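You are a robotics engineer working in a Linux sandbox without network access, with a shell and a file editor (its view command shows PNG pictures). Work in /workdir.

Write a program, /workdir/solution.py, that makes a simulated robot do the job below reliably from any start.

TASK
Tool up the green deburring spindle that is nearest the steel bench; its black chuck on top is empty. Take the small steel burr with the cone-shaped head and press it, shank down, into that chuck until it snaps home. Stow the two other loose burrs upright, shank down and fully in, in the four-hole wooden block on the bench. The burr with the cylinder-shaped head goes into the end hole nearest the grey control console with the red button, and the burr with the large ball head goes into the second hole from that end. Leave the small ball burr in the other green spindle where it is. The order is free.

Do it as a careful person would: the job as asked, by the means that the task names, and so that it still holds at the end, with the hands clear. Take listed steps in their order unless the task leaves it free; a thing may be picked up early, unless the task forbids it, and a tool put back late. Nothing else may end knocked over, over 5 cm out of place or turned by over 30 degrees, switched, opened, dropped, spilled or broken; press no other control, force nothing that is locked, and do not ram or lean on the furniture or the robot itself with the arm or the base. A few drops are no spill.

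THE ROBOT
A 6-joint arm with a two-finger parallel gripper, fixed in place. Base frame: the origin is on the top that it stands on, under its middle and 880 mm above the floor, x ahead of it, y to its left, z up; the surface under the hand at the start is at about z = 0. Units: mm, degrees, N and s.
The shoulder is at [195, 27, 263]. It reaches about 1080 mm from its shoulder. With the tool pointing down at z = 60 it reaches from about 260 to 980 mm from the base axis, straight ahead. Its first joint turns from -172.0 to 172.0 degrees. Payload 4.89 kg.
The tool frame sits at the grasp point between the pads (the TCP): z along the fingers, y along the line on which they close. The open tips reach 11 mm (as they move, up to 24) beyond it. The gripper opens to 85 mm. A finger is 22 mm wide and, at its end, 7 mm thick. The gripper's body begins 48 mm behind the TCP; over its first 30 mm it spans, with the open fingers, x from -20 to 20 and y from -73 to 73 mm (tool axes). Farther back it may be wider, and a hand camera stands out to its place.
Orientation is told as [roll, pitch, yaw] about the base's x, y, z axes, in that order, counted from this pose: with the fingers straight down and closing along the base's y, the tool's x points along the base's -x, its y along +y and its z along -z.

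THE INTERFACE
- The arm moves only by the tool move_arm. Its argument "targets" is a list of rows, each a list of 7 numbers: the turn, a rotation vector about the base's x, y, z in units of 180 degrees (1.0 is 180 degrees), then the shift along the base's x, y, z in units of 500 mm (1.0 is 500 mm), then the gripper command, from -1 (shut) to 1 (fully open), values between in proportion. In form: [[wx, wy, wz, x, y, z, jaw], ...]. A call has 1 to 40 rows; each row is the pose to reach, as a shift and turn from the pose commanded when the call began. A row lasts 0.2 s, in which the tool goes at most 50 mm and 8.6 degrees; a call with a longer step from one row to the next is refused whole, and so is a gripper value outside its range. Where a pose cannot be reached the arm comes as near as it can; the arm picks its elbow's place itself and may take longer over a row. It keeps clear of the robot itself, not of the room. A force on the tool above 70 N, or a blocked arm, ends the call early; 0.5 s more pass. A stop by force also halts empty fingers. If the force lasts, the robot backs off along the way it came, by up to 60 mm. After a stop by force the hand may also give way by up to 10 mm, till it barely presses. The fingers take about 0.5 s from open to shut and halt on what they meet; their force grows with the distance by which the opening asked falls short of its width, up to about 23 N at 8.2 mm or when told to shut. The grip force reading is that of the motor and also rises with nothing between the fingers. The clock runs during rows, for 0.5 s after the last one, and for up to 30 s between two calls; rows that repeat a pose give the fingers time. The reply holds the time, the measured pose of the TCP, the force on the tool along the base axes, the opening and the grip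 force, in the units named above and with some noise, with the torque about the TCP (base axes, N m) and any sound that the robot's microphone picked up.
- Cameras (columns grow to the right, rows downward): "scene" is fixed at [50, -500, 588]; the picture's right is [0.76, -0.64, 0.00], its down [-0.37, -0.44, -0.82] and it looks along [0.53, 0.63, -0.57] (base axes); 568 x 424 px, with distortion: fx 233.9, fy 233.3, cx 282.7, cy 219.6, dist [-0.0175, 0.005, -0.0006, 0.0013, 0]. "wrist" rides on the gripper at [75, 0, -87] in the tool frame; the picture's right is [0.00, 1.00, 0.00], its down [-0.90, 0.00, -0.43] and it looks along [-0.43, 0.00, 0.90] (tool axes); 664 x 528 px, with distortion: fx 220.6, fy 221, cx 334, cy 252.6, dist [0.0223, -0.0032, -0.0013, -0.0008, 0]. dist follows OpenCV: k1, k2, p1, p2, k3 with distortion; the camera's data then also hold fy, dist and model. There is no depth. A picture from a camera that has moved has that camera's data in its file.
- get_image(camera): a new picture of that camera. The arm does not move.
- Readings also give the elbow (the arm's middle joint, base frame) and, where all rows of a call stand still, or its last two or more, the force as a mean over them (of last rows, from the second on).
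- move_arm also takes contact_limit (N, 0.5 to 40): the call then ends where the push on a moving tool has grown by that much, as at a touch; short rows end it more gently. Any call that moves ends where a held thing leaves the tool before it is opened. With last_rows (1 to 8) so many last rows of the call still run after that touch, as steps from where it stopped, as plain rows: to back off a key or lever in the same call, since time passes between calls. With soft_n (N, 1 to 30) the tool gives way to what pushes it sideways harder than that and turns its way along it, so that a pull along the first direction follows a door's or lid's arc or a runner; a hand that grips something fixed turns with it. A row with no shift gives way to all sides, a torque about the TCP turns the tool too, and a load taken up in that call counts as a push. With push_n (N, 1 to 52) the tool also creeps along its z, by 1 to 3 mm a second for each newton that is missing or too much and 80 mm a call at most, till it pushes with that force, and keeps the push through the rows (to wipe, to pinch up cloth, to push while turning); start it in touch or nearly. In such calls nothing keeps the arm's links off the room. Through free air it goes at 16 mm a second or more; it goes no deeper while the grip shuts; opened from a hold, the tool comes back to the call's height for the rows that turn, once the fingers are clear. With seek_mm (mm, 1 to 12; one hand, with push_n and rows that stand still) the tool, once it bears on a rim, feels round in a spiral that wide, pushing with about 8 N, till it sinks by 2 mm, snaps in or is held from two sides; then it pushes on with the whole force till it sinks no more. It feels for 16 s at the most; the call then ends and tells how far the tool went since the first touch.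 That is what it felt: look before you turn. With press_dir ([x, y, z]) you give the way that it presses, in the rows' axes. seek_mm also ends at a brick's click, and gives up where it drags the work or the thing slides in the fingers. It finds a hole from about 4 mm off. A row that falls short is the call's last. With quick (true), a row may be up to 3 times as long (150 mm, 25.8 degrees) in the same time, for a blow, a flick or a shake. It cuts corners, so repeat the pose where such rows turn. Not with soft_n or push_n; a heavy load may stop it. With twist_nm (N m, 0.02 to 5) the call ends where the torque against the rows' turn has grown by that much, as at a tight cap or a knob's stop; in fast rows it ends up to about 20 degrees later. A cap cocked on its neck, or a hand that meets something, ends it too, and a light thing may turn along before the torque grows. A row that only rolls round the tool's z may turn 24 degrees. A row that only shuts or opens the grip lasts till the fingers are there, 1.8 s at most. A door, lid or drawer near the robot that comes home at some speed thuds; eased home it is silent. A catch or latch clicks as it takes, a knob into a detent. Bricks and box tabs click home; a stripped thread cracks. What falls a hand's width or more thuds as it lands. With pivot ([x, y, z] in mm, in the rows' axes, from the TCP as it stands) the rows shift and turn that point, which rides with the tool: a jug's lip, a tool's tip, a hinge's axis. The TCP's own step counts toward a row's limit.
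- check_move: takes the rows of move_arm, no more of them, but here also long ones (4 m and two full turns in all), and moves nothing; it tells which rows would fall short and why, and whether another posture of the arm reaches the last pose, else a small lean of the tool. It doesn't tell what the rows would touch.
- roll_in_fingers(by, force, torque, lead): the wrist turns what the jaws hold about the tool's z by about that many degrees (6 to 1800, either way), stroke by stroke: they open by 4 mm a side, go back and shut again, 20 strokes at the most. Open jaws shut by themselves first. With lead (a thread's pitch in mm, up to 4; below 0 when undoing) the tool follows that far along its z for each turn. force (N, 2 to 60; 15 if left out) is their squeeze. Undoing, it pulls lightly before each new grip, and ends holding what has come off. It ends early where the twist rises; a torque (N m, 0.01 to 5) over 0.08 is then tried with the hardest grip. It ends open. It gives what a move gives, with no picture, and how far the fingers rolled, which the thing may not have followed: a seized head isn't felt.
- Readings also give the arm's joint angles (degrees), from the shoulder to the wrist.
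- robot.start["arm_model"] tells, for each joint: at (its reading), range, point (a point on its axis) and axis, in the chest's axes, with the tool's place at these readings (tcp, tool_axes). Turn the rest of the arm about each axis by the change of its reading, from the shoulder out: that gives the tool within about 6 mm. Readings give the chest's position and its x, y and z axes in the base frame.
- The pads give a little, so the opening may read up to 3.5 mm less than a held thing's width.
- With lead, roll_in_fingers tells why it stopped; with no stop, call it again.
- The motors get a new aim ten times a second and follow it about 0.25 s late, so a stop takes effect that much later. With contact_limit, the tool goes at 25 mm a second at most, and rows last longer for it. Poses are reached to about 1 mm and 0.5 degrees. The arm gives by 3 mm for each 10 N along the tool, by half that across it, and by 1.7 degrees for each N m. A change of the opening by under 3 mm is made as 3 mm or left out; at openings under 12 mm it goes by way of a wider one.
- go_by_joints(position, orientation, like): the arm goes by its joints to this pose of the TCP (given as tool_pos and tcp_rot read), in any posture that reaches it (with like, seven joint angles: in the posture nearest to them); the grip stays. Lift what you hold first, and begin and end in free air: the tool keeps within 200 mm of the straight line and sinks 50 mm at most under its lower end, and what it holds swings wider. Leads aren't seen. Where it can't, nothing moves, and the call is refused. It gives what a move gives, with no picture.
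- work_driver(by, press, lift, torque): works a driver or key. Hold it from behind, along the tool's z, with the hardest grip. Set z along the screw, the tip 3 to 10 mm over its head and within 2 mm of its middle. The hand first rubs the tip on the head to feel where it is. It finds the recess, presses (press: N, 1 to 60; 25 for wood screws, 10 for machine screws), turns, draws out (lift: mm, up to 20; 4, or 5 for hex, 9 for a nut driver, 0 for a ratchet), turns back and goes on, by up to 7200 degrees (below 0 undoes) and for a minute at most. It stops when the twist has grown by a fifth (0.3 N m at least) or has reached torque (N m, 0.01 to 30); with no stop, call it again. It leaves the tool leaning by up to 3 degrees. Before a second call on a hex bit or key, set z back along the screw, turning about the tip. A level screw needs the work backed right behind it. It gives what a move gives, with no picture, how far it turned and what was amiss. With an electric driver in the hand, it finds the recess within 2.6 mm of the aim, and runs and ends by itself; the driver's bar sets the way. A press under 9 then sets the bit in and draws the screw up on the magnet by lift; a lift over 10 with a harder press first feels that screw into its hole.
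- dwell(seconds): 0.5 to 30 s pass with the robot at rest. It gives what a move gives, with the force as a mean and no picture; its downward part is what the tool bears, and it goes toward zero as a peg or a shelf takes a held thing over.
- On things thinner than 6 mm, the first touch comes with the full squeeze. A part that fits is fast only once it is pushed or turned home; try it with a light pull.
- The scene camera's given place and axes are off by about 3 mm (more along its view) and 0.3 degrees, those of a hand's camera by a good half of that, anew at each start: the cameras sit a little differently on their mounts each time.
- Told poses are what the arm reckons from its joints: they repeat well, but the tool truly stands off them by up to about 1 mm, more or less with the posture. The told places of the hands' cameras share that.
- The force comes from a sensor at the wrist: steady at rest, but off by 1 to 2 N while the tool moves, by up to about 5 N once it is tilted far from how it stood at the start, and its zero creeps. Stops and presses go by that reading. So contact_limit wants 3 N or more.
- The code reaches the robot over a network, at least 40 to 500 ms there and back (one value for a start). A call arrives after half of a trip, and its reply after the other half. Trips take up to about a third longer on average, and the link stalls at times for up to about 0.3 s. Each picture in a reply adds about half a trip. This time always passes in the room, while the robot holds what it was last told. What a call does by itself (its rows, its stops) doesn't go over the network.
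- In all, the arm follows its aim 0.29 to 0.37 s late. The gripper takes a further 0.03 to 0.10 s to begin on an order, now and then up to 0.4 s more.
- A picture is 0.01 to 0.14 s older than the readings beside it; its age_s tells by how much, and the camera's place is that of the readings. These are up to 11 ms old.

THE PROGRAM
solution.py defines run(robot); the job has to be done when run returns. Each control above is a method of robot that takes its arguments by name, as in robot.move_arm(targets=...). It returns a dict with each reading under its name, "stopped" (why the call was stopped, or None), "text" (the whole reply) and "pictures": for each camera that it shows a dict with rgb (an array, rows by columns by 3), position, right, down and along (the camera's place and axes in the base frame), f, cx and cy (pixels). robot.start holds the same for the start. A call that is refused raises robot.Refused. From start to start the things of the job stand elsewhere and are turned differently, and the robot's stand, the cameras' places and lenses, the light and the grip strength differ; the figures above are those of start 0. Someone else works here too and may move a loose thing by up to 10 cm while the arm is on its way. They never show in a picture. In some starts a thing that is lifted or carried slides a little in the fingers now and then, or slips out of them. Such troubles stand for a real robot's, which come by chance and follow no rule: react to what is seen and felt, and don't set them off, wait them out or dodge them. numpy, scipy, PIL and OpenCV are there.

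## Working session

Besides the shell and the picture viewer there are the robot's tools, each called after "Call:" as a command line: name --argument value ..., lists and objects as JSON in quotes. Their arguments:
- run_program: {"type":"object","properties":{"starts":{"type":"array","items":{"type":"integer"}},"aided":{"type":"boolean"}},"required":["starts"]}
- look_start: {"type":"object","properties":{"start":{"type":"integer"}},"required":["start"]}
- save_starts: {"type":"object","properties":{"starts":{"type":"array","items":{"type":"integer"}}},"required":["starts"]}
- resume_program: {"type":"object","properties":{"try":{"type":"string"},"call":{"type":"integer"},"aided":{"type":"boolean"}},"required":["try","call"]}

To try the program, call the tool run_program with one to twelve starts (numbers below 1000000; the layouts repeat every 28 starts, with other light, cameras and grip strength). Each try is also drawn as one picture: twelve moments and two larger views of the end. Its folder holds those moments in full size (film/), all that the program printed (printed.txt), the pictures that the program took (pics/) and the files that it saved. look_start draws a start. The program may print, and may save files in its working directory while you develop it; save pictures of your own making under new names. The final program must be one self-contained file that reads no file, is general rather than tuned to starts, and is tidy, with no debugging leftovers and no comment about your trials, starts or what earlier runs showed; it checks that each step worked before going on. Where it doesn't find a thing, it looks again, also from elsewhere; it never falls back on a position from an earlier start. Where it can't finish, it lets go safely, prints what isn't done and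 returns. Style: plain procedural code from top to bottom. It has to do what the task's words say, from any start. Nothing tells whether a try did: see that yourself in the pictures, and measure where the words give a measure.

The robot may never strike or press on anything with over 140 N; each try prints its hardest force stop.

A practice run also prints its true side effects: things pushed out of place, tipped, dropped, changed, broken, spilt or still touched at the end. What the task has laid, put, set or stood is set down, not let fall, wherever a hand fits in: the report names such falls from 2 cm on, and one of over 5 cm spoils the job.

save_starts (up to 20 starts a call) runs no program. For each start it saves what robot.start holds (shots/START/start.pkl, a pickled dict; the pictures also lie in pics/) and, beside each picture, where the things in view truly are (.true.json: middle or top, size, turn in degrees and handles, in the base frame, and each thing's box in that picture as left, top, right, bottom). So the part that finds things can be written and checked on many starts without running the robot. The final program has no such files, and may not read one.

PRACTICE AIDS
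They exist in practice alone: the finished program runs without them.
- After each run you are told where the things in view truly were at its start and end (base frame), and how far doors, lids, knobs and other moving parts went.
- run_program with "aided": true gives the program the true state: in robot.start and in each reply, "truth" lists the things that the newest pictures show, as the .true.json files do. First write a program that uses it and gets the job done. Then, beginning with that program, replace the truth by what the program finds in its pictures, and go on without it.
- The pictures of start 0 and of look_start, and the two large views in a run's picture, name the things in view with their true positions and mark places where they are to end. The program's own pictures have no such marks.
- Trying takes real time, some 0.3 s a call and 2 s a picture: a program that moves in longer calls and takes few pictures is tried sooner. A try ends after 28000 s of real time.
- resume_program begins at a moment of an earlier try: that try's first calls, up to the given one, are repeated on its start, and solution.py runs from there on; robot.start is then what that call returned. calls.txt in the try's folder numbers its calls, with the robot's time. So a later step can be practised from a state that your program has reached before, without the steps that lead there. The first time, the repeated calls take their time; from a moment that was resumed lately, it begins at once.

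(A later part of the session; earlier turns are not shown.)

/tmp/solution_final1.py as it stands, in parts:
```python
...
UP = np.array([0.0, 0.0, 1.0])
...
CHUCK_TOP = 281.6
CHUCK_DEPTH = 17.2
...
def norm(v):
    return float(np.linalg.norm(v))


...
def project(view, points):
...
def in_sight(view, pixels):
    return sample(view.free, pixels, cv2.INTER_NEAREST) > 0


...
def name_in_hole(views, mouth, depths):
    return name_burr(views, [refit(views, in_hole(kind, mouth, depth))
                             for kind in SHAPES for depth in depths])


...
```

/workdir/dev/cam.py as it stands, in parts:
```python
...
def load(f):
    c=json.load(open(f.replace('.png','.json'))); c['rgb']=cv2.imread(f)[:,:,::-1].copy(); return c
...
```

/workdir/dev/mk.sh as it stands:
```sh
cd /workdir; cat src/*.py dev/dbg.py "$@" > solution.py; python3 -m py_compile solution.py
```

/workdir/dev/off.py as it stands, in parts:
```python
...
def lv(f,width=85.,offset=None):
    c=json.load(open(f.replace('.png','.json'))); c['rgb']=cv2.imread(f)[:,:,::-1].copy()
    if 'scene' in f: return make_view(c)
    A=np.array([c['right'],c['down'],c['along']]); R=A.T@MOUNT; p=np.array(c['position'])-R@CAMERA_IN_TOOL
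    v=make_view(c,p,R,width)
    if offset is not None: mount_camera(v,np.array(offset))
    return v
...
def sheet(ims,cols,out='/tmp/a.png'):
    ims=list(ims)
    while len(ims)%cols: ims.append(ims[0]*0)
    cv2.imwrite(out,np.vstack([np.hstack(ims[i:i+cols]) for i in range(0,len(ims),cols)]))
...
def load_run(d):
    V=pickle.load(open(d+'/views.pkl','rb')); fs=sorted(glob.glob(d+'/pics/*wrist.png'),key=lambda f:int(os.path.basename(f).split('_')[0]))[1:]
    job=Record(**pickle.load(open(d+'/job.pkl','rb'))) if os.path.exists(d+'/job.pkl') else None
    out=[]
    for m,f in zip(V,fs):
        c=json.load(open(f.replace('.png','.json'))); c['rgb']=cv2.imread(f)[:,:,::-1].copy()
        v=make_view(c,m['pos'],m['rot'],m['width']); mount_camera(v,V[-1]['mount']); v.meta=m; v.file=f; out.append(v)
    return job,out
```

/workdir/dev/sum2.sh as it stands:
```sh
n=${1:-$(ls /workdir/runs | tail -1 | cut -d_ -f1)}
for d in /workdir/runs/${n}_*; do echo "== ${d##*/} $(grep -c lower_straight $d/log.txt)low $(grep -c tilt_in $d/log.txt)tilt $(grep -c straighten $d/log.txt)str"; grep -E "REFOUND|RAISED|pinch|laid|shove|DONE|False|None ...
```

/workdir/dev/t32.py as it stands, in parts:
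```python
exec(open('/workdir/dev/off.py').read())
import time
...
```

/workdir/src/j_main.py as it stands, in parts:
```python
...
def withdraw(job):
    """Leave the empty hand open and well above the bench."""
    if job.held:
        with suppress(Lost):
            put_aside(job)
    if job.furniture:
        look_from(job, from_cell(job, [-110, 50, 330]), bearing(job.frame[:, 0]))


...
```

Call:
run_program --starts '[100,101,102,103,104,105,106,107,108,109,110,111]' --aided false

```text
start 100: the program ran to its end; ended at 657 s after 320 calls; force stops 0; side effects: none; picture: runs/059_start100/film.png
truly, at the start (base frame, mm): near spindle chuck middle [428.0, 5.0, 273.0], turned to 0.0 degrees (shut 0.0, open 360.0); cylinder burr middle [189.0, -250.0, 4.0], turned -90.0 degrees; fourth burr hole top [270.0, -319.0, 8.0], turned -90.0 degrees; third burr hole top [270.0, -283.0, 8.0], turned -90.0 degrees; near spindle switch middle [219.0, -415.0, 110.0], turned to 0.0 degrees (shut 0.0, open 80.0); console emergency stop button middle [300.0, -700.0, 250.0], slid to 0.0 (shut 0.0, open 6.0); far spindle switch middle [219.0, -490.0, 110.0], turned to 0.0 degrees (shut 0.0, open 80.0)
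truly, at the end (base frame, mm): cylinder burr middle [270.0, -319.0, 32.0], turned 7.0 degrees; fourth burr hole top [270.0, -319.0, 8.0], turned -90.0 degrees; large ball burr middle [270.0, -283.0, 31.0], turned -28.0 degrees; third burr hole top [270.0, -283.0, 8.0], turned -90.0 degrees; near spindle switch middle [219.0, -415.0, 110.0], turned to 0.0 degrees (shut 0.0, open 80.0); far spindle switch middle [219.0, -490.0, 110.0], turned to 0.0 degrees (shut 0.0, open 80.0); near brush switch middle [219.0, -565.0, 110.0], turned to 0.0 degrees (shut 0.0, open 80.0); far brush switch middle [219.0, -640.0, 110.0], turned to 0.0 degrees (shut 0.0, open 80.0)
truly, parts that move: near spindle chuck turns from 0 (shut) to 360 (open) degrees: 0 at the start, -0.2 to 4.1 on the way, 4.1 at the end; near spindle switch turns from 0 (shut) to 80 (open) degrees: 0 at the start, 0 to 0 on the way, 0 at the end; console emergency stop button slides from 0 (shut) to 6 (open) mm: 0 at the start, 0 to 0 on the way, 0 at the end; far spindle switch turns from 0 (shut) to 80 (open) degrees: 0 at the start, 0 to 0 on the way, 0 at the end; near spindle nose turns from -4 (shut) to 4 (open) degrees: 0 at the start, -0.5 to 0.5 on the way, -0 at the end; near brush switch turns from 0 (shut) to 80 (open) degrees: 0 at the start, 0 to 0 on the way, 0 at the end; far brush switch turns from 0 (shut) to 80 (open) degrees: 0 at the start, 0 to 0 on the way, 0 at the end; reset button slides from 0 (shut) to 4 (open) mm: -0 at the start, -0 to -0 on the way, -0 at the end

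start 101: the program ran to its end; ended at 385 s after 190 calls; force stops 0; side effects: none; picture: runs/059_start101/film.png
truly, at the start (base frame, mm): near spindle chuck middle [334.0, 271.0, 273.0], turned to 0.0 degrees (shut 0.0, open 360.0); cylinder burr middle [346.0, -78.0, 4.0], turned -45.0 degrees; fourth burr hole top [452.0, -70.0, 8.0], turned -45.0 degrees; large ball burr middle [264.0, -285.0, 23.0], turned -123.0 degrees; third burr hole top [426.0, -44.0, 8.0], turned -45.0 degrees; near spindle switch middle [484.0, -174.0, 110.0], turned to 0.0 degrees (shut 0.0, open 80.0); far spindle switch middle [537.0, -227.0, 110.0], turned to 0.0 degrees (shut 0.0, open 80.0)
truly, at the end (base frame, mm): near spindle chuck middle [334.0, 271.0, 273.0], turned to 1.4 degrees (shut 0.0, open 360.0); cylinder burr middle [451.0, -70.0, 32.0], turned 69.0 degrees; fourth burr hole top [452.0, -70.0, 8.0], turned -45.0 degrees; large ball burr middle [426.0, -45.0, 31.0], turned 133.0 degrees; third burr hole top [426.0, -44.0, 8.0], turned -45.0 degrees; near spindle switch middle [484.0, -174.0, 110.0], turned to 0.0 degrees (shut 0.0, open 80.0); near spindle nose middle [334.0, 271.0, 204.0], turned to -0.0 degrees (shut -4.0, open 4.0); far spindle switch middle [537.0, -227.0, 110.0], turned to 0.0 degrees (shut 0.0, open 80.0); near brush switch middle [590.0, -280.0, 110.0], turned to 0.0 degrees (shut 0.0, open 80.0); far brush switch middle [643.0, -333.0, 110.0], turned to 0.0 degrees (shut 0.0, open 80.0)
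truly, parts that move: near spindle chuck turns from 0 (shut) to 360 (open) degrees: 0 at the start, 0 to 1.4 on the way, 1.4 at the end; near spindle switch turns from 0 (shut) to 80 (open) degrees: 0 at the start, 0 to 0 on the way, 0 at the end; far spindle switch turns from 0 (shut) to 80 (open) degrees: 0 at the start, 0 to 0 on the way, 0 at the end; near spindle nose turns from -4 (shut) to 4 (open) degrees: 0 at the start, -0.4 to 0.1 on the way, -0 at the end; near brush switch turns from 0 (shut) to 80 (open) degrees: 0 at the start, 0 to 0 on the way, 0 at the end; console emergency stop button slides from 0 (shut) to 6 (open) mm: 0 at the start, 0 to 0 on the way, 0 at the end; far brush switch turns from 0 (shut) to 80 (open) degrees: 0 at the start, 0 to 0 on the way, 0 at the end; far spindle nose turns from -4 (shut) to 4 (open) degrees: 0 at the start, 0 to 0 on the way, 0 at the end

start 102: the program ran to its end; ended at 535 s after 268 calls; force stops 0; side effects: none; picture: runs/059_start102/film.png
truly, at the start (base frame, mm): near spindle chuck middle [428.0, -95.0, 273.0], turned to 0.0 degrees (shut 0.0, open 360.0); cylinder burr middle [189.0, -350.0, 4.0], turned -90.0 degrees; fourth burr hole top [270.0, -419.0, 8.0], turned -90.0 degrees; large ball burr middle [129.0, -312.0, 23.0], turned 3.0 degrees; third burr hole top [270.0, -383.0, 8.0], turned -90.0 degrees; small ball burr middle [780.0, -85.0, 284.0], turned -90.0 degrees; far spindle chuck middle [780.0, -85.0, 267.0], turned to 0.0 degrees (shut 0.0, open 360.0); near spindle nose middle [428.0, -95.0, 204.0], turned to 0.0 degrees (shut -4.0, open 4.0); far spindle nose middle [780.0, -85.0, 201.0], turned to 0.0 degrees (shut -4.0, open 4.0)
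truly, at the end (base frame, mm): near spindle chuck middle [428.0, -95.0, 273.0], turned to -2.0 degrees (shut 0.0, open 360.0); cylinder burr middle [270.0, -419.0, 32.0], turned -156.0 degrees; fourth burr hole top [270.0, -419.0, 8.0], turned -90.0 degrees; large ball burr middle [270.0, -383.0, 31.0], turned -56.0 degrees; third burr hole top [270.0, -383.0, 8.0], turned -90.0 degrees; near spindle switch middle [219.0, -515.0, 110.0], turned to 0.0 degrees (shut 0.0, open 80.0); near spindle nose middle [428.0, -95.0, 204.0], turned to -0.0 degrees (shut -4.0, open 4.0); cone burr middle [428.0, -95.0, 289.0], turned 119.0 degrees; far spindle switch middle [219.0, -590.0, 110.0], turned to 0.0 degrees (shut 0.0, open 80.0); near brush switch middle [219.0, -665.0, 110.0], turned to 0.0 degrees (shut 0.0, open 80.0)
truly, parts that move: near spindle chuck turns from 0 (shut) to 360 (open) degrees: 0 at the start, -2.2 to 0 on the way, -2 at the end; far spindle chuck turns from 0 (shut) to 360 (open) degrees: 0 at the start, 0 to 0 on the way, 0 at the end; near spindle nose turns from -4 (shut) to 4 (open) degrees: 0 at the start, -0.3 to 0.3 on the way, -0 at the end; far spindle nose turns from -4 (shut) to 4 (open) degrees: 0 at the start, 0 to 0 on the way, 0 at the end; near spindle switch turns from 0 (shut) to 80 (open) degrees: 0 at the start, 0 to 0 on the way, 0 at the end; far spindle switch turns from 0 (shut) to 80 (open) degrees: 0 at the start, 0 to 0 on the way, 0 at the end; near brush switch turns from 0 (shut) to 80 (open) degrees: 0 at the start, 0 to 0 on the way, 0 at the end; far brush switch turns from 0 (shut) to 80 (open) degrees: 0 at the start, 0 to 0 on the way, 0 at the end
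the ball burr slipped out of the fingers
the ball burr slipped out of the fingers

start 103: the program ran to its end; ended at 460 s after 225 calls; force stops 0; side effects: none; picture: runs/059_start103/film.png
truly, at the start (base frame, mm): near spindle chuck middle [428.0, -45.0, 273.0], turned to 0.0 degrees (shut 0.0, open 360.0); cylinder burr middle [189.0, -300.0, 4.0], turned -90.0 degrees; fourth burr hole top [270.0, -369.0, 8.0], turned -90.0 degrees; large ball burr middle [289.0, -222.0, 23.0], turned -167.0 degrees; third burr hole top [270.0, -333.0, 8.0], turned -90.0 degrees; near spindle nose middle [428.0, -45.0, 204.0], turned to 0.0 degrees (shut -4.0, open 4.0); small ball burr middle [780.0, -35.0, 284.0], turned -90.0 degrees; far spindle chuck middle [780.0, -35.0, 267.0], turned to 0.0 degrees (shut 0.0, open 360.0)
truly, at the end (base frame, mm): cylinder burr middle [270.0, -370.0, 32.0], turned 32.0 degrees; fourth burr hole top [270.0, -369.0, 8.0], turned -90.0 degrees; large ball burr middle [269.0, -333.0, 31.0], turned 113.0 degrees; third burr hole top [270.0, -333.0, 8.0], turned -90.0 degrees; near spindle switch middle [219.0, -465.0, 110.0], turned to 0.0 degrees (shut 0.0, open 80.0); far spindle switch middle [219.0, -540.0, 110.0], turned to 0.0 degrees (shut 0.0, open 80.0); near brush switch middle [219.0, -615.0, 110.0], turned to 0.0 degrees (shut 0.0, open 80.0)
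truly, parts that move: near spindle chuck turns from 0 (shut) to 360 (open) degrees: 0 at the start, -1.8 to 0 on the way, -1.8 at the end; near spindle nose turns from -4 (shut) to 4 (open) degrees: 0 at the start, -0.3 to 0.1 on the way, -0 at the end; far spindle chuck turns from 0 (shut) to 360 (open) degrees: 0 at the start, 0 to 0 on the way, 0 at the end; near spindle switch turns from 0 (shut) to 80 (open) degrees: 0 at the start, 0 to 0 on the way, 0 at the end; far spindle switch turns from 0 (shut) to 80 (open) degrees: 0 at the start, 0 to 0 on the way, 0 at the end; near brush switch turns from 0 (shut) to 80 (open) degrees: 0 at the start, 0 to 0 on the way, 0 at the end; far brush switch turns from 0 (shut) to 80 (open) degrees: 0 at the start, 0 to 0 on the way, 0 at the end; console emergency stop button slides from 0 (shut) to 6 (open) mm: 0 at the start, 0 to 0 on the way, 0 at the end

start 104: the program ran to its end; ended at 496 s after 251 calls; force stops 0; side effects: none; picture: runs/059_start104/film.png
truly, at the start (base frame, mm): near spindle chuck middle [428.0, -45.0, 273.0], turned to 0.0 degrees (shut 0.0, open 360.0); cylinder burr middle [189.0, -300.0, 4.0], turned -90.0 degrees; fourth burr hole top [270.0, -369.0, 8.0], turned -90.0 degrees; large ball burr middle [103.0, -343.0, 23.0], turned -49.0 degrees; third burr hole top [270.0, -333.0, 8.0], turned -90.0 degrees; near spindle nose middle [428.0, -45.0, 204.0], turned to 0.0 degrees (shut -4.0, open 4.0); small ball burr middle [780.0, -35.0, 284.0], turned -90.0 degrees; far spindle chuck middle [780.0, -35.0, 267.0], turned to 0.0 degrees (shut 0.0, open 360.0); cone burr middle [270.0, -261.0, 33.0], turned -90.0 degrees; far spindle nose middle [780.0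, -35.0, 201.0], turned to 0.0 degrees (shut -4.0, open 4.0)
truly, at the end (base frame, mm): near spindle chuck middle [428.0, -45.0, 273.0], turned to -4.4 degrees (shut 0.0, open 360.0); cylinder burr middle [270.0, -369.0, 32.0], turned -4.0 degrees; fourth burr hole top [270.0, -369.0, 8.0], turned -90.0 degrees; large ball burr middle [270.0, -333.0, 31.0], turned 103.0 degrees; third burr hole top [270.0, -333.0, 8.0], turned -90.0 degrees; near spindle switch middle [219.0, -465.0, 110.0], turned to 0.0 degrees (shut 0.0, open 80.0); near spindle nose middle [428.0, -45.0, 204.0], turned to 0.0 degrees (shut -4.0, open 4.0); cone burr middle [428.0, -45.0, 289.0], turned -149.0 degrees; far spindle switch middle [219.0, -540.0, 110.0], turned to 0.0 degrees (shut 0.0, open 80.0); near brush switch middle [219.0, -615.0, 110.0], turned to 0.0 degrees (shut 0.0, open 80.0)
truly, parts that move: near spindle chuck turns from 0 (shut) to 360 (open) degrees: 0 at the start, -4.7 to 0 on the way, -4.4 at the end; near spindle nose turns from -4 (shut) to 4 (open) degrees: 0 at the start, -0.3 to 0.4 on the way, 0 at the end; far spindle chuck turns from 0 (shut) to 360 (open) degrees: 0 at the start, 0 to 0 on the way, 0 at the end; far spindle nose turns from -4 (shut) to 4 (open) degrees: 0 at the start, 0 to 0 on the way, 0 at the end; near spindle switch turns from 0 (shut) to 80 (open) degrees: 0 at the start, 0 to 0 on the way, 0 at the end; far spindle switch turns from 0 (shut) to 80 (open) degrees: 0 at the start, 0 to 0 on the way, 0 at the end; near brush switch turns from 0 (shut) to 80 (open) degrees: 0 at the start, 0 to 0 on the way, 0 at the end; far brush switch turns from 0 (shut) to 80 (open) degrees: 0 at the start, 0 to 0 on the way, 0 at the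 end

start 105: the program ran to its end; ended at 1073 s after 513 calls; force stops 0; side effects: none; picture: runs/059_start105/film.png
truly, at the start (base frame, mm): near spindle chuck middle [428.0, -44.0, 273.0], turned to 0.0 degrees (shut 0.0, open 360.0); cylinder burr middle [189.0, -300.0, 4.0], turned -90.0 degrees; fourth burr hole top [270.0, -369.0, 8.0], turned -90.0 degrees; large ball burr middle [236.0, -323.0, 23.0], turned -159.0 degrees; third burr hole top [270.0, -333.0, 8.0], turned -90.0 degrees; near spindle switch middle [219.0, -465.0, 110.0], turned to 0.0 degrees (shut 0.0, open 80.0); far spindle switch middle [219.0, -540.0, 110.0], turned to 0.0 degrees (shut 0.0, open 80.0); near brush switch middle [219.0, -615.0, 110.0], turned to 0.0 degrees (shut 0.0, open 80.0); console emergency stop button middle [300.0, -750.0, 250.0], slid to 0.0 (shut 0.0, open 6.0); far brush switch middle [219.0, -690.0, 110.0], turned to 0.0 degrees (shut 0.0, open 80.0); cone burr middle [270.0, -261.0, 33.0], turned -90.0 degrees
truly, at the end (base frame, mm): cylinder burr middle [270.0, -368.0, 32.0], turned -144.0 degrees; fourth burr hole top [270.0, -369.0, 8.0], turned -90.0 degrees; large ball burr middle [269.0, -333.0, 31.0], turned 25.0 degrees; third burr hole top [270.0, -333.0, 8.0], turned -90.0 degrees; near spindle switch middle [219.0, -465.0, 110.0], turned to 0.0 degrees (shut 0.0, open 80.0); far spindle switch middle [219.0, -540.0, 110.0], turned to 0.0 degrees (shut 0.0, open 80.0); near brush switch middle [219.0, -615.0, 110.0], turned to 0.0 degrees (shut 0.0, open 80.0); far brush switch middle [219.0, -690.0, 110.0], turned to 0.0 degrees (shut 0.0, open 80.0)
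truly, parts that move: near spindle chuck turns from 0 (shut) to 360 (open) degrees: 0 at the start, -10.3 to 0.3 on the way, -10.3 at the end; near spindle switch turns from 0 (shut) to 80 (open) degrees: 0 at the start, 0 to 0 on the way, 0 at the end; far spindle switch turns from 0 (shut) to 80 (open) degrees: 0 at the start, 0 to 0 on the way, 0 at the end; near brush switch turns from 0 (shut) to 80 (open) degrees: 0 at the start, 0 to 0 on the way, 0 at the end; console emergency stop button slides from 0 (shut) to 6 (open) mm: 0 at the start, 0 to 0 on the way, 0 at the end; far brush switch turns from 0 (shut) to 80 (open) degrees: 0 at the start, 0 to 0 on the way, 0 at the end; near spindle nose turns from -4 (shut) to 4 (open) degrees: 0 at the start, -0.5 to 0.5 on the way, -0 at the end; reset button slides from 0 (shut) to 4 (open) mm: -0 at the start, -0 to -0 on the way, -0 at the end
the cone burr slipped out of the fingers
no room to set the cone burr in as it is held

start 106: the program ran to its end; ended at 722 s after 352 calls; force stops 0; side effects: none; picture: runs/059_start106/film.png
truly, at the start (base frame, mm): near spindle chuck middle [95.0, 378.0, 273.0], turned to 0.0 degrees (shut 0.0, open 360.0); cylinder burr middle [350.0, 139.0, 4.0], turned 0.0 degrees; fourth burr hole top [419.0, 220.0, 8.0], turned 0.0 degrees; large ball burr middle [421.0, -61.0, 23.0], turned -17.0 degrees; third burr hole top [383.0, 220.0, 8.0], turned 0.0 degrees; near spindle nose middle [95.0, 378.0, 204.0], turned to 0.0 degrees (shut -4.0, open 4.0); near spindle switch middle [515.0, 169.0, 110.0], turned to 0.0 degrees (shut 0.0, open 80.0); cone burr middle [311.0, 220.0, 33.0], turned 0.0 degrees
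truly, at the end (base frame, mm): near spindle chuck middle [94.0, 378.0, 273.0], turned to -3.8 degrees (shut 0.0, open 360.0); cylinder burr middle [419.0, 220.0, 32.0], turned 122.0 degrees; fourth burr hole top [419.0, 220.0, 8.0], turned 0.0 degrees; large ball burr middle [383.0, 219.0, 31.0], turned 55.0 degrees; third burr hole top [383.0, 220.0, 8.0], turned 0.0 degrees; near spindle switch middle [515.0, 169.0, 110.0], turned to 0.0 degrees (shut 0.0, open 80.0); near spindle nose middle [94.0, 378.0, 204.0], turned to -0.0 degrees (shut -4.0, open 4.0); cone burr middle [94.0, 378.0, 289.0], turned -137.0 degrees; far spindle switch middle [590.0, 169.0, 110.0], turned to 0.0 degrees (shut 0.0, open 80.0); near brush switch middle [665.0, 169.0, 110.0], turned to 0.0 degrees (shut 0.0, open 80.0)
truly, parts that move: near spindle chuck turns from 0 (shut) to 360 (open) degrees: 0 at the start, -5.6 to 0 on the way, -3.8 at the end; near spindle nose turns from -4 (shut) to 4 (open) degrees: 0 at the start, -0.4 to 0.5 on the way, -0 at the end; near spindle switch turns from 0 (shut) to 80 (open) degrees: 0 at the start, 0 to 0 on the way, 0 at the end; console emergency stop button slides from 0 (shut) to 6 (open) mm: 0 at the start, 0 to 0 on the way, 0 at the end; far spindle switch turns from 0 (shut) to 80 (open) degrees: 0 at the start, 0 to 0 on the way, 0 at the end; near brush switch turns from 0 (shut) to 80 (open) degrees: 0 at the start, 0 to 0 on the way, 0 at the end; far brush switch turns from 0 (shut) to 80 (open) degrees: 0 at the start, 0 to 0 on the way, 0 at the end; reset button slides from 0 (shut) to 4 (open) mm: -0 at the start, -0 to -0 on the way, -0 at the end

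start 107: the program ran to its end; ended at 540 s after 199 calls; force stops 0; side effects: none; picture: runs/059_start107/film.png
truly, at the start (base frame, mm): near spindle chuck middle [378.0, -94.0, 273.0], turned to 0.0 degrees (shut 0.0, open 360.0); cylinder burr middle [139.0, -350.0, 4.0], turned -90.0 degrees; fourth burr hole top [220.0, -419.0, 8.0], turned -90.0 degrees; large ball burr middle [138.0, -556.0, 23.0], turned 175.0 degrees; third burr hole top [220.0, -383.0, 8.0], turned -90.0 degrees; near spindle switch middle [169.0, -515.0, 110.0], turned to 0.0 degrees (shut 0.0, open 80.0); far spindle switch middle [169.0, -590.0, 110.0], turned to 0.0 degrees (shut 0.0, open 80.0); near brush switch middle [169.0, -665.0, 110.0], turned to 0.0 degrees (shut 0.0, open 80.0); console emergency stop button middle [250.0, -800.0, 250.0], slid to 0.0 (shut 0.0, open 6.0); far brush switch middle [169.0, -740.0, 110.0], turned to 0.0 degrees (shut 0.0, open 80.0)
truly, at the end (base frame, mm): near spindle chuck middle [378.0, -94.0, 273.0], turned to 2.9 degrees (shut 0.0, open 360.0); cylinder burr middle [220.0, -419.0, 32.0], turned -160.0 degrees; fourth burr hole top [220.0, -419.0, 8.0], turned -90.0 degrees; large ball burr middle [219.0, -384.0, 31.0], turned 175.0 degrees; third burr hole top [220.0, -383.0, 8.0], turned -90.0 degrees; near spindle switch middle [169.0, -515.0, 110.0], turned to 0.0 degrees (shut 0.0, open 80.0); far spindle switch middle [169.0, -590.0, 110.0], turned to 0.0 degrees (shut 0.0, open 80.0); near brush switch middle [169.0, -665.0, 110.0], turned to 0.0 degrees (shut 0.0, open 80.0); near spindle nose middle [378.0, -94.0, 204.0], turned to -0.0 degrees (shut -4.0, open 4.0); far brush switch middle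 [169.0, -740.0, 110.0], turned to 0.0 degrees (shut 0.0, open 80.0); cone burr middle [378.0, -94.0, 289.0], turned -123.0 degrees; green parts tray middle [-10.0, -675.0, 20.0], turned -91.0 degrees; far spindle air hose middle [523.0, -154.0, -93.0]; float air hose middle [525.0, -151.0, -102.0]; console emergency stop button middle [250.0, -800.0, 250.0], slid to 0.0 (shut 0.0, open 6.0); reset button middle [175.0, -830.0, 108.0], slid to -0.0 (shut 0.0, open 4.0)
truly, parts that move: near spindle chuck turns from 0 (shut) to 360 (open) degrees: 0 at the start, 0 to 3.2 on the way, 2.9 at the end; near spindle switch turns from 0 (shut) to 80 (open) degrees: 0 at the start, 0 to 0 on the way, 0 at the end; far spindle switch turns from 0 (shut) to 80 (open) degrees: 0 at the start, 0 to 0 on the way, 0 at the end; near brush switch turns from 0 (shut) to 80 (open) degrees: 0 at the start, 0 to 0 on the way, 0 at the end; console emergency stop button slides from 0 (shut) to 6 (open) mm: 0 at the start, 0 to 0 on the way, 0 at the end; far brush switch turns from 0 (shut) to 80 (open) degrees: 0 at the start, 0 to 0 on the way, 0 at the end; near spindle nose turns from -4 (shut) to 4 (open) degrees: 0 at the start, -0.1 to 0.1 on the way, -0 at the end; reset button slides from 0 (shut) to 4 (open) mm: -0 at the start, -0 to -0 on the way, -0 at the end

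start 108: the program ran to its end; ended at 427 s after 191 calls; force stops 0; side effects: none; picture: runs/059_start108/film.png
truly, at the start (base frame, mm): near spindle chuck middle [334.0, 200.0, 273.0], turned to 0.0 degrees (shut 0.0, open 360.0); cylinder burr middle [346.0, -149.0, 4.0], turned -45.0 degrees; fourth burr hole top [452.0, -141.0, 8.0], turned -45.0 degrees; large ball burr middle [278.0, -336.0, 23.0], turned -37.0 degrees; third burr hole top [426.0, -115.0, 8.0], turned -45.0 degrees; near spindle switch middle [484.0, -245.0, 110.0], turned to 0.0 degrees (shut 0.0, open 80.0)
truly, at the end (base frame, mm): cylinder burr middle [452.0, -140.0, 32.0], turned -114.0 degrees; fourth burr hole top [452.0, -141.0, 8.0], turned -45.0 degrees; large ball burr middle [426.0, -116.0, 31.0], turned 91.0 degrees; third burr hole top [426.0, -115.0, 8.0], turned -45.0 degrees; near spindle switch middle [484.0, -245.0, 110.0], turned to 0.0 degrees (shut 0.0, open 80.0); near spindle nose middle [334.0, 200.0, 204.0], turned to -0.0 degrees (shut -4.0, open 4.0); far spindle switch middle [537.0, -298.0, 110.0], turned to 0.0 degrees (shut 0.0, open 80.0); near brush switch middle [590.0, -351.0, 110.0], turned to 0.0 degrees (shut 0.0, open 80.0); far brush switch middle [643.0, -404.0, 110.0], turned to 0.0 degrees (shut 0.0, open 80.0)
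truly, parts that move: near spindle chuck turns from 0 (shut) to 360 (open) degrees: 0 at the start, 0 to 1.3 on the way, 1.1 at the end; near spindle switch turns from 0 (shut) to 80 (open) degrees: 0 at the start, 0 to 0 on the way, 0 at the end; far spindle switch turns from 0 (shut) to 80 (open) degrees: 0 at the start, 0 to 0 on the way, 0 at the end; near spindle nose turns from -4 (shut) to 4 (open) degrees: 0 at the start, -0.2 to 0.3 on the way, -0 at the end; near brush switch turns from 0 (shut) to 80 (open) degrees: 0 at the start, 0 to 0 on the way, 0 at the end; console emergency stop button slides from 0 (shut) to 6 (open) mm: 0 at the start, 0 to 0 on the way, 0 at the end; far brush switch turns from 0 (shut) to 80 (open) degrees: 0 at the start, 0 to 0 on the way, 0 at the end; far spindle nose turns from -4 (shut) to 4 (open) degrees: 0 at the start, 0 to 0 on the way, 0 at the end

start 109: the program ran to its end; ended at 654 s after 306 calls; force stops 0; side effects: none; picture: runs/059_start109/film.png
truly, at the start (base frame, mm): near spindle chuck middle [95.0, 378.0, 273.0], turned to 0.0 degrees (shut 0.0, open 360.0); cylinder burr middle [350.0, 139.0, 4.0], turned 0.0 degrees; fourth burr hole top [419.0, 220.0, 8.0], turned 0.0 degrees; large ball burr middle [330.0, -54.0, 23.0], turned 120.0 degrees; third burr hole top [383.0, 220.0, 8.0], turned 0.0 degrees; near spindle nose middle [95.0, 378.0, 204.0], turned to 0.0 degrees (shut -4.0, open 4.0)
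truly, at the end (base frame, mm): near spindle chuck middle [95.0, 378.0, 273.0], turned to -7.6 degrees (shut 0.0, open 360.0); cylinder burr middle [419.0, 220.0, 32.0], turned 86.0 degrees; fourth burr hole top [419.0, 220.0, 8.0], turned 0.0 degrees; large ball burr middle [383.0, 219.0, 31.0], turned 120.0 degrees; third burr hole top [383.0, 220.0, 8.0], turned 0.0 degrees; near spindle switch middle [515.0, 169.0, 110.0], turned to 0.0 degrees (shut 0.0, open 80.0); near spindle nose middle [95.0, 378.0, 204.0], turned to 0.0 degrees (shut -4.0, open 4.0); cone burr middle [95.0, 378.0, 289.0], turned -131.0 degrees; far spindle switch middle [590.0, 169.0, 110.0], turned to 0.0 degrees (shut 0.0, open 80.0); near brush switch middle [665.0, 169.0, 110.0], turned to 0.0 degrees (shut 0.0, open 80.0)
truly, parts that move: near spindle chuck turns from 0 (shut) to 360 (open) degrees: 0 at the start, -8.4 to 0 on the way, -7.6 at the end; near spindle nose turns from -4 (shut) to 4 (open) degrees: 0 at the start, -0.6 to 0.3 on the way, 0 at the end; console emergency stop button slides from 0 (shut) to 6 (open) mm: 0 at the start, 0 to 0 on the way, 0 at the end; near spindle switch turns from 0 (shut) to 80 (open) degrees: 0 at the start, 0 to 0 on the way, 0 at the end; far spindle switch turns from 0 (shut) to 80 (open) degrees: 0 at the start, 0 to 0 on the way, 0 at the end; near brush switch turns from 0 (shut) to 80 (open) degrees: 0 at the start, 0 to 0 on the way, 0 at the end; far brush switch turns from 0 (shut) to 80 (open) degrees: 0 at the start, 0 to 0 on the way, 0 at the end; reset button slides from 0 (shut) to 4 (open) mm: -0 at the start, -0 to -0 on the way, -0 at the end

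start 110: the program ran to its end; ended at 1466 s after 585 calls; force stops 0; side effects: none; picture: runs/059_start110/film.png
truly, at the start (base frame, mm): near spindle chuck middle [378.0, -94.0, 273.0], turned to 0.0 degrees (shut 0.0, open 360.0); cylinder burr middle [139.0, -350.0, 4.0], turned -90.0 degrees; fourth burr hole top [220.0, -419.0, 8.0], turned -90.0 degrees; large ball burr middle [317.0, -348.0, 23.0], turned -3.0 degrees; third burr hole top [220.0, -383.0, 8.0], turned -90.0 degrees; near spindle nose middle [378.0, -94.0, 204.0], turned to 0.0 degrees (shut -4.0, open 4.0); far spindle chuck middle [730.0, -85.0, 267.0], turned to 0.0 degrees (shut 0.0, open 360.0)
truly, at the end (base frame, mm): near spindle chuck middle [378.0, -94.0, 273.0], turned to 2.5 degrees (shut 0.0, open 360.0); cylinder burr middle [220.0, -419.0, 32.0], turned -164.0 degrees; fourth burr hole top [220.0, -419.0, 8.0], turned -90.0 degrees; large ball burr middle [219.0, -383.0, 31.0], turned 29.0 degrees; third burr hole top [220.0, -383.0, 8.0], turned -90.0 degrees; cone burr middle [378.0, -94.0, 289.0], turned 124.0 degrees; near spindle nose middle [378.0, -94.0, 204.0], turned to -0.0 degrees (shut -4.0, open 4.0); far spindle chuck middle [730.0, -85.0, 267.0], turned to 0.0 degrees (shut 0.0, open 360.0); far spindle nose middle [730.0, -85.0, 201.0], turned to 0.0 degrees (shut -4.0, open 4.0)
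truly, parts that move: near spindle chuck turns from 0 (shut) to 360 (open) degrees: 0 at the start, -8.6 to 3 on the way, 2.5 at the end; near spindle nose turns from -4 (shut) to 4 (open) degrees: 0 at the start, -0.5 to 0.6 on the way, -0 at the end; far spindle chuck turns from 0 (shut) to 360 (open) degrees: 0 at the start, 0 to 0 on the way, 0 at the end; near spindle switch turns from 0 (shut) to 80 (open) degrees: 0 at the start, 0 to 0 on the way, 0 at the end; far spindle switch turns from 0 (shut) to 80 (open) degrees: 0 at the start, 0 to 0 on the way, 0 at the end; near brush switch turns from 0 (shut) to 80 (open) degrees: 0 at the start, 0 to 0 on the way, 0 at the end; console emergency stop button slides from 0 (shut) to 6 (open) mm: 0 at the start, 0 to 0 on the way, 0 at the end; far brush switch turns from 0 (shut) to 80 (open) degrees: 0 at the start, 0 to 0 on the way, 0 at the end
the cone burr slipped out of the fingers
the cone burr slipped out of the fingers
the cone burr slipped out of the fingers
the cone burr did not go into its hole

start 111: the program ran to its end; ended at 650 s after 270 calls; force stops 0; side effects: none; picture: runs/059_start111/film.png
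truly, at the start (base frame, mm): near spindle chuck middle [428.0, -45.0, 273.0], turned to 0.0 degrees (shut 0.0, open 360.0); cylinder burr middle [189.0, -300.0, 4.0], turned -90.0 degrees; fourth burr hole top [270.0, -369.0, 8.0], turned -90.0 degrees; large ball burr middle [218.0, -522.0, 23.0], turned -22.0 degrees; third burr hole top [270.0, -333.0, 8.0], turned -90.0 degrees; near spindle nose middle [428.0, -45.0, 204.0], turned to 0.0 degrees (shut -4.0, open 4.0); far spindle chuck middle [780.0, -35.0, 267.0], turned to 0.0 degrees (shut 0.0, open 360.0); far spindle nose middle [780.0, -35.0, 201.0], turned to 0.0 degrees (shut -4.0, open 4.0)
truly, at the end (base frame, mm): cylinder burr middle [270.0, -369.0, 32.0], turned -4.0 degrees; fourth burr hole top [270.0, -369.0, 8.0], turned -90.0 degrees; large ball burr middle [270.0, -333.0, 31.0], turned -15.0 degrees; third burr hole top [270.0, -333.0, 8.0], turned -90.0 degrees; near spindle switch middle [219.0, -465.0, 110.0], turned to 0.0 degrees (shut 0.0, open 80.0); far spindle switch middle [219.0, -540.0, 110.0], turned to 0.0 degrees (shut 0.0, open 80.0); near brush switch middle [219.0, -615.0, 110.0], turned to 0.0 degrees (shut 0.0, open 80.0); far brush switch middle [219.0, -690.0, 110.0], turned to 0.0 degrees (shut 0.0, open 80.0)
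truly, parts that move: near spindle chuck turns from 0 (shut) to 360 (open) degrees: 0 at the start, 0 to 3.7 on the way, 3.7 at the end; near spindle nose turns from -4 (shut) to 4 (open) degrees: 0 at the start, -0.2 to 0.3 on the way, -0 at the end; far spindle chuck turns from 0 (shut) to 360 (open) degrees: 0 at the start, 0 to 0 on the way, 0 at the end; far spindle nose turns from -4 (shut) to 4 (open) degrees: 0 at the start, 0 to 0 on the way, 0 at the end; near spindle switch turns from 0 (shut) to 80 (open) degrees: 0 at the start, 0 to 0 on the way, 0 at the end; far spindle switch turns from 0 (shut) to 80 (open) degrees: 0 at the start, 0 to 0 on the way, 0 at the end; near brush switch turns from 0 (shut) to 80 (open) degrees: 0 at the start, 0 to 0 on the way, 0 at the end; console emergency stop button slides from 0 (shut) to 6 (open) mm: 0 at the start, 0 to 0 on the way, 0 at the end
```

```bash
cd /workdir && ls runs/059_start105 runs/059_start105/film; head -3 runs/059_start105/calls.txt | cut -c1-250; grep -c -i snap runs/059_*/calls.txt; tail -3 runs/059_start105/calls.txt | cut -c1-250
```

```text
runs/059_start105:
calls.txt
film
film.png
pics
printed.txt
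solution.py

runs/059_start105/film:
00_0s.png
01_46s.png
02_85s.png
03_135s.png
04_190s.png
05_250s.png
06_348s.png
07_438s.png
08_610s.png
09_847s.png
10_941s.png
11_1073s.png
1 4.4 s move_arm
2 4.6 s get_image
3 8.9 s move_arm
runs/059_start100/calls.txt:0
runs/059_start101/calls.txt:0
runs/059_start102/calls.txt:0
runs/059_start103/calls.txt:0
runs/059_start104/calls.txt:0
runs/059_start105/calls.txt:0
runs/059_start106/calls.txt:0
runs/059_start107/calls.txt:0
runs/059_start108/calls.txt:0
runs/059_start109/calls.txt:0
runs/059_start110/calls.txt:0
runs/059_start111/calls.txt:0
511 1064.2 s get_image
512 1072.2 s move_arm
513 1072.4 s get_image
```

View /workdir/runs/059_start105/film.png

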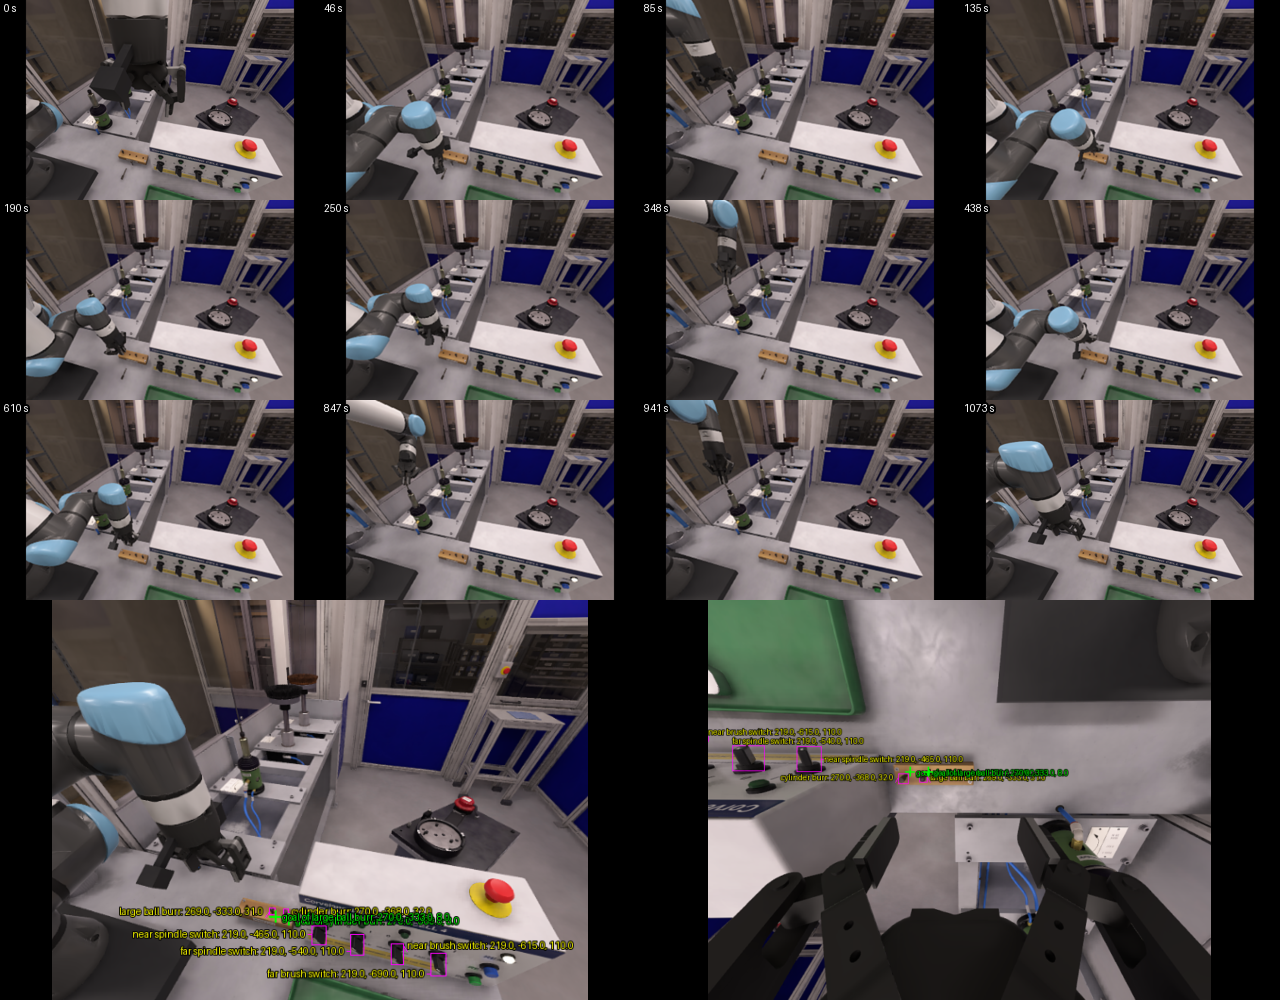

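```bash
cd /workdir && cat > dev/chk.py <<'E'
exec(open('/workdir/dev/off.py').read())
import re
CH={16:(428,5),17:(334,271),18:(428,-95),19:(428,-45),20:(428,-45),21:(428,-44),22:(95,378),23:(378,-94),24:(334,200),25:(95,378),26:(378,-94),27:(428,-45),
 1:(334,271),2:(428,-44),3:(428,5),4:(428,-44),5:(428,-95),6:(94,378),7:(94,378),8:(334,271),9:(428,-44),10:(95,378),11:(378,-44),12:(428,-95),13:(428,-45),14:(428,-95),15:(378,-44),0:eval(os.environ.get('C0','(428,-45)'))}
ims=[]
for d in sorted(glob.glob(f'/workdir/runs/{sys.argv[1]}_*')):
    s=int(d.split('start')[1]); mouth=np.array([*CH[s%28],CHUCK_TOP])
    fs=sorted(glob.glob(d+'/pics/*wrist.png'),key=lambda f:int(os.path.basename(f).split('_')[0]))
    vs=[]
    for f in fs[::-1]:
        c=json.load(open(f.replace('.png','.json')))
        if 100<norm(np.array(c['position'])-mouth)<300 and c['position'][2]>400:
            v=lv(f)
            if in_sight(v,project(v,(mouth+15*UP)[None]))[0]: vs.append(v)
        if len(vs)==2: break
    fit=name_in_hole(vs,mouth,CHUCK_DEPTH-np.array([0,4,8]))
    print(s,fit.kind,f'support {fit.support:.2f} middle z {(fit.tip+25*fit.axis)[2]:.1f}',[os.path.basename(v.file if hasattr(v,"file") else "") for v in []])
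    v=vs[0]; u0,v0=(project(v,mouth+10*UP)-(26,34)).round().astype(int)
    im=cv2.resize((255*(v.rgb[v0:v0+68,u0:u0+52,::-1]/255.)**.7).astype(np.uint8),None,fx=3,fy=3,interpolation=cv2.INTER_CUBIC)
    cv2.putText(im,str(s),(2,14),0,.5,(0,0,255)); ims.append(im)
sheet(ims,6)
E
python3 dev/chk.py 059
```

```text
100 cone support 0.86 middle z 289.1 []
101 cone support 0.82 middle z 292.4 []
102 cone support 0.91 middle z 290.4 []
103 cone support 0.89 middle z 288.9 []
104 cone support 0.77 middle z 290.1 []
105 cone support 0.67 middle z 289.5 []
106 cone support 0.89 middle z 292.9 []
107 cone support 0.79 middle z 288.5 []
108 cone support 0.87 middle z 292.1 []
109 cone support 0.59 middle z 289.1 []
110 cone support 0.59 middle z 288.4 []
111 cone support 0.85 middle z 288.2 []
```

View /tmp/a.png

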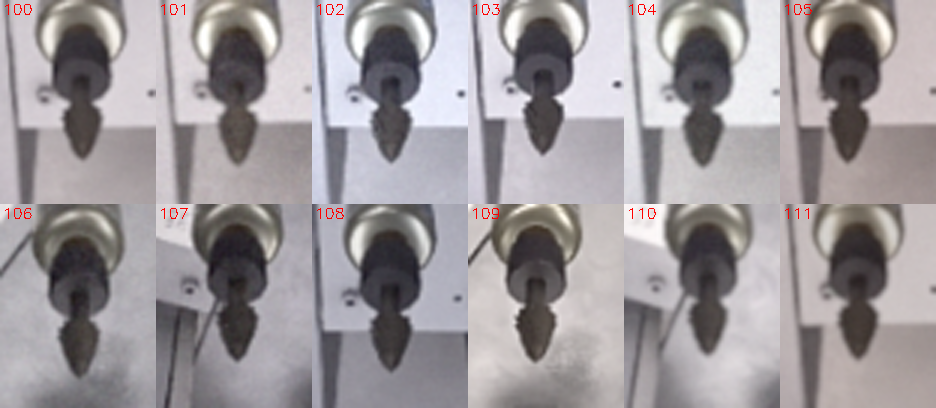

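```bash
cd /workdir && python3 - <<'E'
p='/workdir/src/j_main.py'; s=open(p).read()
a='''    """Leave the empty hand open and well above the bench."""'''
assert a in s
s=s.replace(a,'''    """Leave the empty hand open and well above the block and the spindle."""''').replace("[-110, 50, 330]","[90, 130, 500]")
open(p,'w').write(s)
E
sh dev/mk.sh
```

```text
(no output)
```

Call:
run_program --starts '[105,110]' --aided true

```text
start 105: the program ran to its end; ended at 464 s after 238 calls; force stops 0; side effects: none; picture: runs/060_start105/film.png
truly, at the start (base frame, mm): near spindle chuck middle [428.0, -44.0, 273.0], turned to 0.0 degrees (shut 0.0, open 360.0); cylinder burr middle [189.0, -300.0, 4.0], turned -90.0 degrees; fourth burr hole top [270.0, -369.0, 8.0], turned -90.0 degrees; large ball burr middle [236.0, -323.0, 23.0], turned -159.0 degrees; third burr hole top [270.0, -333.0, 8.0], turned -90.0 degrees; near spindle switch middle [219.0, -465.0, 110.0], turned to 0.0 degrees (shut 0.0, open 80.0); far spindle switch middle [219.0, -540.0, 110.0], turned to 0.0 degrees (shut 0.0, open 80.0); near brush switch middle [219.0, -615.0, 110.0], turned to 0.0 degrees (shut 0.0, open 80.0); console emergency stop button middle [300.0, -750.0, 250.0], slid to 0.0 (shut 0.0, open 6.0); far brush switch middle [219.0, -690.0, 110.0], turned to 0.0 degrees (shut 0.0, open 80.0); cone burr middle [270.0, -261.0, 33.0], turned -90.0 degrees
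truly, at the end (base frame, mm): near spindle chuck middle [428.0, -45.0, 273.0], turned to -0.8 degrees (shut 0.0, open 360.0); cylinder burr middle [270.0, -368.0, 32.0], turned 32.0 degrees; fourth burr hole top [270.0, -369.0, 8.0], turned -90.0 degrees; large ball burr middle [270.0, -333.0, 31.0], turned 25.0 degrees; third burr hole top [270.0, -333.0, 8.0], turned -90.0 degrees; cone burr middle [428.0, -45.0, 289.0], turned -138.0 degrees; near spindle nose middle [428.0, -45.0, 204.0], turned to 0.0 degrees (shut -4.0, open 4.0); small ball burr middle [780.0, -35.0, 284.0], turned -90.0 degrees; far spindle chuck middle [780.0, -35.0, 267.0], turned to 0.0 degrees (shut 0.0, open 360.0); far spindle nose middle [780.0, -35.0, 201.0], turned to 0.0 degrees (shut -4.0, open 4.0)
truly, parts that move: near spindle chuck turns from 0 (shut) to 360 (open) degrees: 0 at the start, -1.4 to 0.3 on the way, -0.8 at the end; near spindle switch turns from 0 (shut) to 80 (open) degrees: 0 at the start, 0 to 0 on the way, 0 at the end; far spindle switch turns from 0 (shut) to 80 (open) degrees: 0 at the start, 0 to 0 on the way, 0 at the end; near brush switch turns from 0 (shut) to 80 (open) degrees: 0 at the start, 0 to 0 on the way, 0 at the end; console emergency stop button slides from 0 (shut) to 6 (open) mm: 0 at the start, 0 to 0 on the way, 0 at the end; far brush switch turns from 0 (shut) to 80 (open) degrees: 0 at the start, 0 to 0 on the way, 0 at the end; near spindle nose turns from -4 (shut) to 4 (open) degrees: 0 at the start, -0.3 to 0.2 on the way, 0 at the end; reset button slides from 0 (shut) to 4 (open) mm: -0 at the start, -0 to -0 on the way, -0 at the end

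start 110: the program ran to its end; ended at 482 s after 195 calls; force stops 0; side effects: none; picture: runs/060_start110/film.png
truly, at the start (base frame, mm): near spindle chuck middle [378.0, -94.0, 273.0], turned to 0.0 degrees (shut 0.0, open 360.0); cylinder burr middle [139.0, -350.0, 4.0], turned -90.0 degrees; fourth burr hole top [220.0, -419.0, 8.0], turned -90.0 degrees; large ball burr middle [317.0, -348.0, 23.0], turned -3.0 degrees; third burr hole top [220.0, -383.0, 8.0], turned -90.0 degrees; near spindle nose middle [378.0, -94.0, 204.0], turned to 0.0 degrees (shut -4.0, open 4.0); far spindle chuck middle [730.0, -85.0, 267.0], turned to 0.0 degrees (shut 0.0, open 360.0)
truly, at the end (base frame, mm): near spindle chuck middle [378.0, -95.0, 273.0], turned to 1.0 degrees (shut 0.0, open 360.0); cylinder burr middle [220.0, -419.0, 32.0], turned 56.0 degrees; fourth burr hole top [220.0, -419.0, 8.0], turned -90.0 degrees; large ball burr middle [219.0, -383.0, 31.0], turned 37.0 degrees; third burr hole top [220.0, -383.0, 8.0], turned -90.0 degrees; cone burr middle [378.0, -95.0, 289.0], turned -151.0 degrees; near spindle nose middle [378.0, -95.0, 204.0], turned to 0.0 degrees (shut -4.0, open 4.0); far spindle chuck middle [730.0, -85.0, 267.0], turned to 0.0 degrees (shut 0.0, open 360.0); far spindle nose middle [730.0, -85.0, 201.0], turned to 0.0 degrees (shut -4.0, open 4.0)
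truly, parts that move: near spindle chuck turns from 0 (shut) to 360 (open) degrees: 0 at the start, -0.1 to 1.3 on the way, 1 at the end; near spindle nose turns from -4 (shut) to 4 (open) degrees: 0 at the start, -0.1 to 0.1 on the way, 0 at the end; far spindle chuck turns from 0 (shut) to 360 (open) degrees: 0 at the start, 0 to 0 on the way, 0 at the end; near spindle switch turns from 0 (shut) to 80 (open) degrees: 0 at the start, 0 to 0 on the way, 0 at the end; far spindle switch turns from 0 (shut) to 80 (open) degrees: 0 at the start, 0 to 0 on the way, 0 at the end; near brush switch turns from 0 (shut) to 80 (open) degrees: 0 at the start, 0 to 0 on the way, 0 at the end; console emergency stop button slides from 0 (shut) to 6 (open) mm: 0 at the start, 0 to 0 on the way, 0 at the end; far brush switch turns from 0 (shut) to 80 (open) degrees: 0 at the start, 0 to 0 on the way, 0 at the end
```

```bash
cd /workdir && sh dev/sum2.sh; for s in 105 110; do echo "== $s"; sed -n '/grasp cone/,$p' runs/060_start$s/log.txt | grep -E "tilt_in|lower_str|sink|straighten|RAISED|grasp|touch|press" | sed -E "s/ +/ /g; s/^\[([0-9]+) [0-9]+s\]/\1/; s/\[ /[/g; s/ \]/]/g; s/lower_straight/low/" | cut -c1-60 | tr '\n' ';' | cut -c1-2500; echo; done
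```

```text
== 060_start105 4low 2tilt 1str
236 DONE {'cone', 'ball', 'cylinder'};
== 060_start110 3low 1tilt 1str
193 DONE {'ball', 'cone', 'cylinder'};
== 105
72 grasp cone True 10.8;84 touch True [8.7 0.1 47.5];94 low [0. 0.2 -0.1];117 tilt_in [1.3 -0. -0.8];118 sink [1.2 0.2 -0.5];130 touch True [5.4 -0.8 48.2];138 low [-0.3 -0.2 -0.2];158 tilt_in [-1.2 -0.5 -4.1];162 sink [0.1 0.1 -17.1];178 press cone True;196 grasp cylinder True 10.1 21.7 0.9;200 straighten [-0.32 0. -0.95] [-32. 37. 11.] 9.4;214 touch True [12.7 -0.4 57.];227 low [-0.2 0.3 -4.2];228 sink [0.1 0.1 -20.2];

== 110
77 grasp cone True 10.8;89 touch True [8. -0.1 47.5];97 low [0.3 0.1 -0.];120 tilt_in [0.3 -0.4 -3.8];121 sink [0.6 0.1 -17.];137 press cone True;159 grasp cylinder True 9.9 19.4 1.2;163 straighten [-0.32 -0. -0.95] [-33. 36. 11.] 9.6;173 touch True [13.6 0.1 56.3];184 low [0.1 -0.1 -4.3];185 sink [-0. -0.4 -20.3];
```

```bash
cd /workdir && cat src/*.py > solution.py && python3 -m py_compile solution.py && md5sum solution.py && cp solution.py /tmp/solution_final2.py && diff /tmp/solution_final1.py solution.py
```

```text
6034da82b1425b330c3e535cdf7e2a5e  solution.py
1966c1966
<     """Leave the empty hand open and well above the bench."""
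---
>     """Leave the empty hand open and well above the block and the spindle."""
1971c1971
<         look_from(job, from_cell(job, [-110, 50, 330]), bearing(job.frame[:, 0]))
---
>         look_from(job, from_cell(job, [90, 130, 500]), bearing(job.frame[:, 0]))
```

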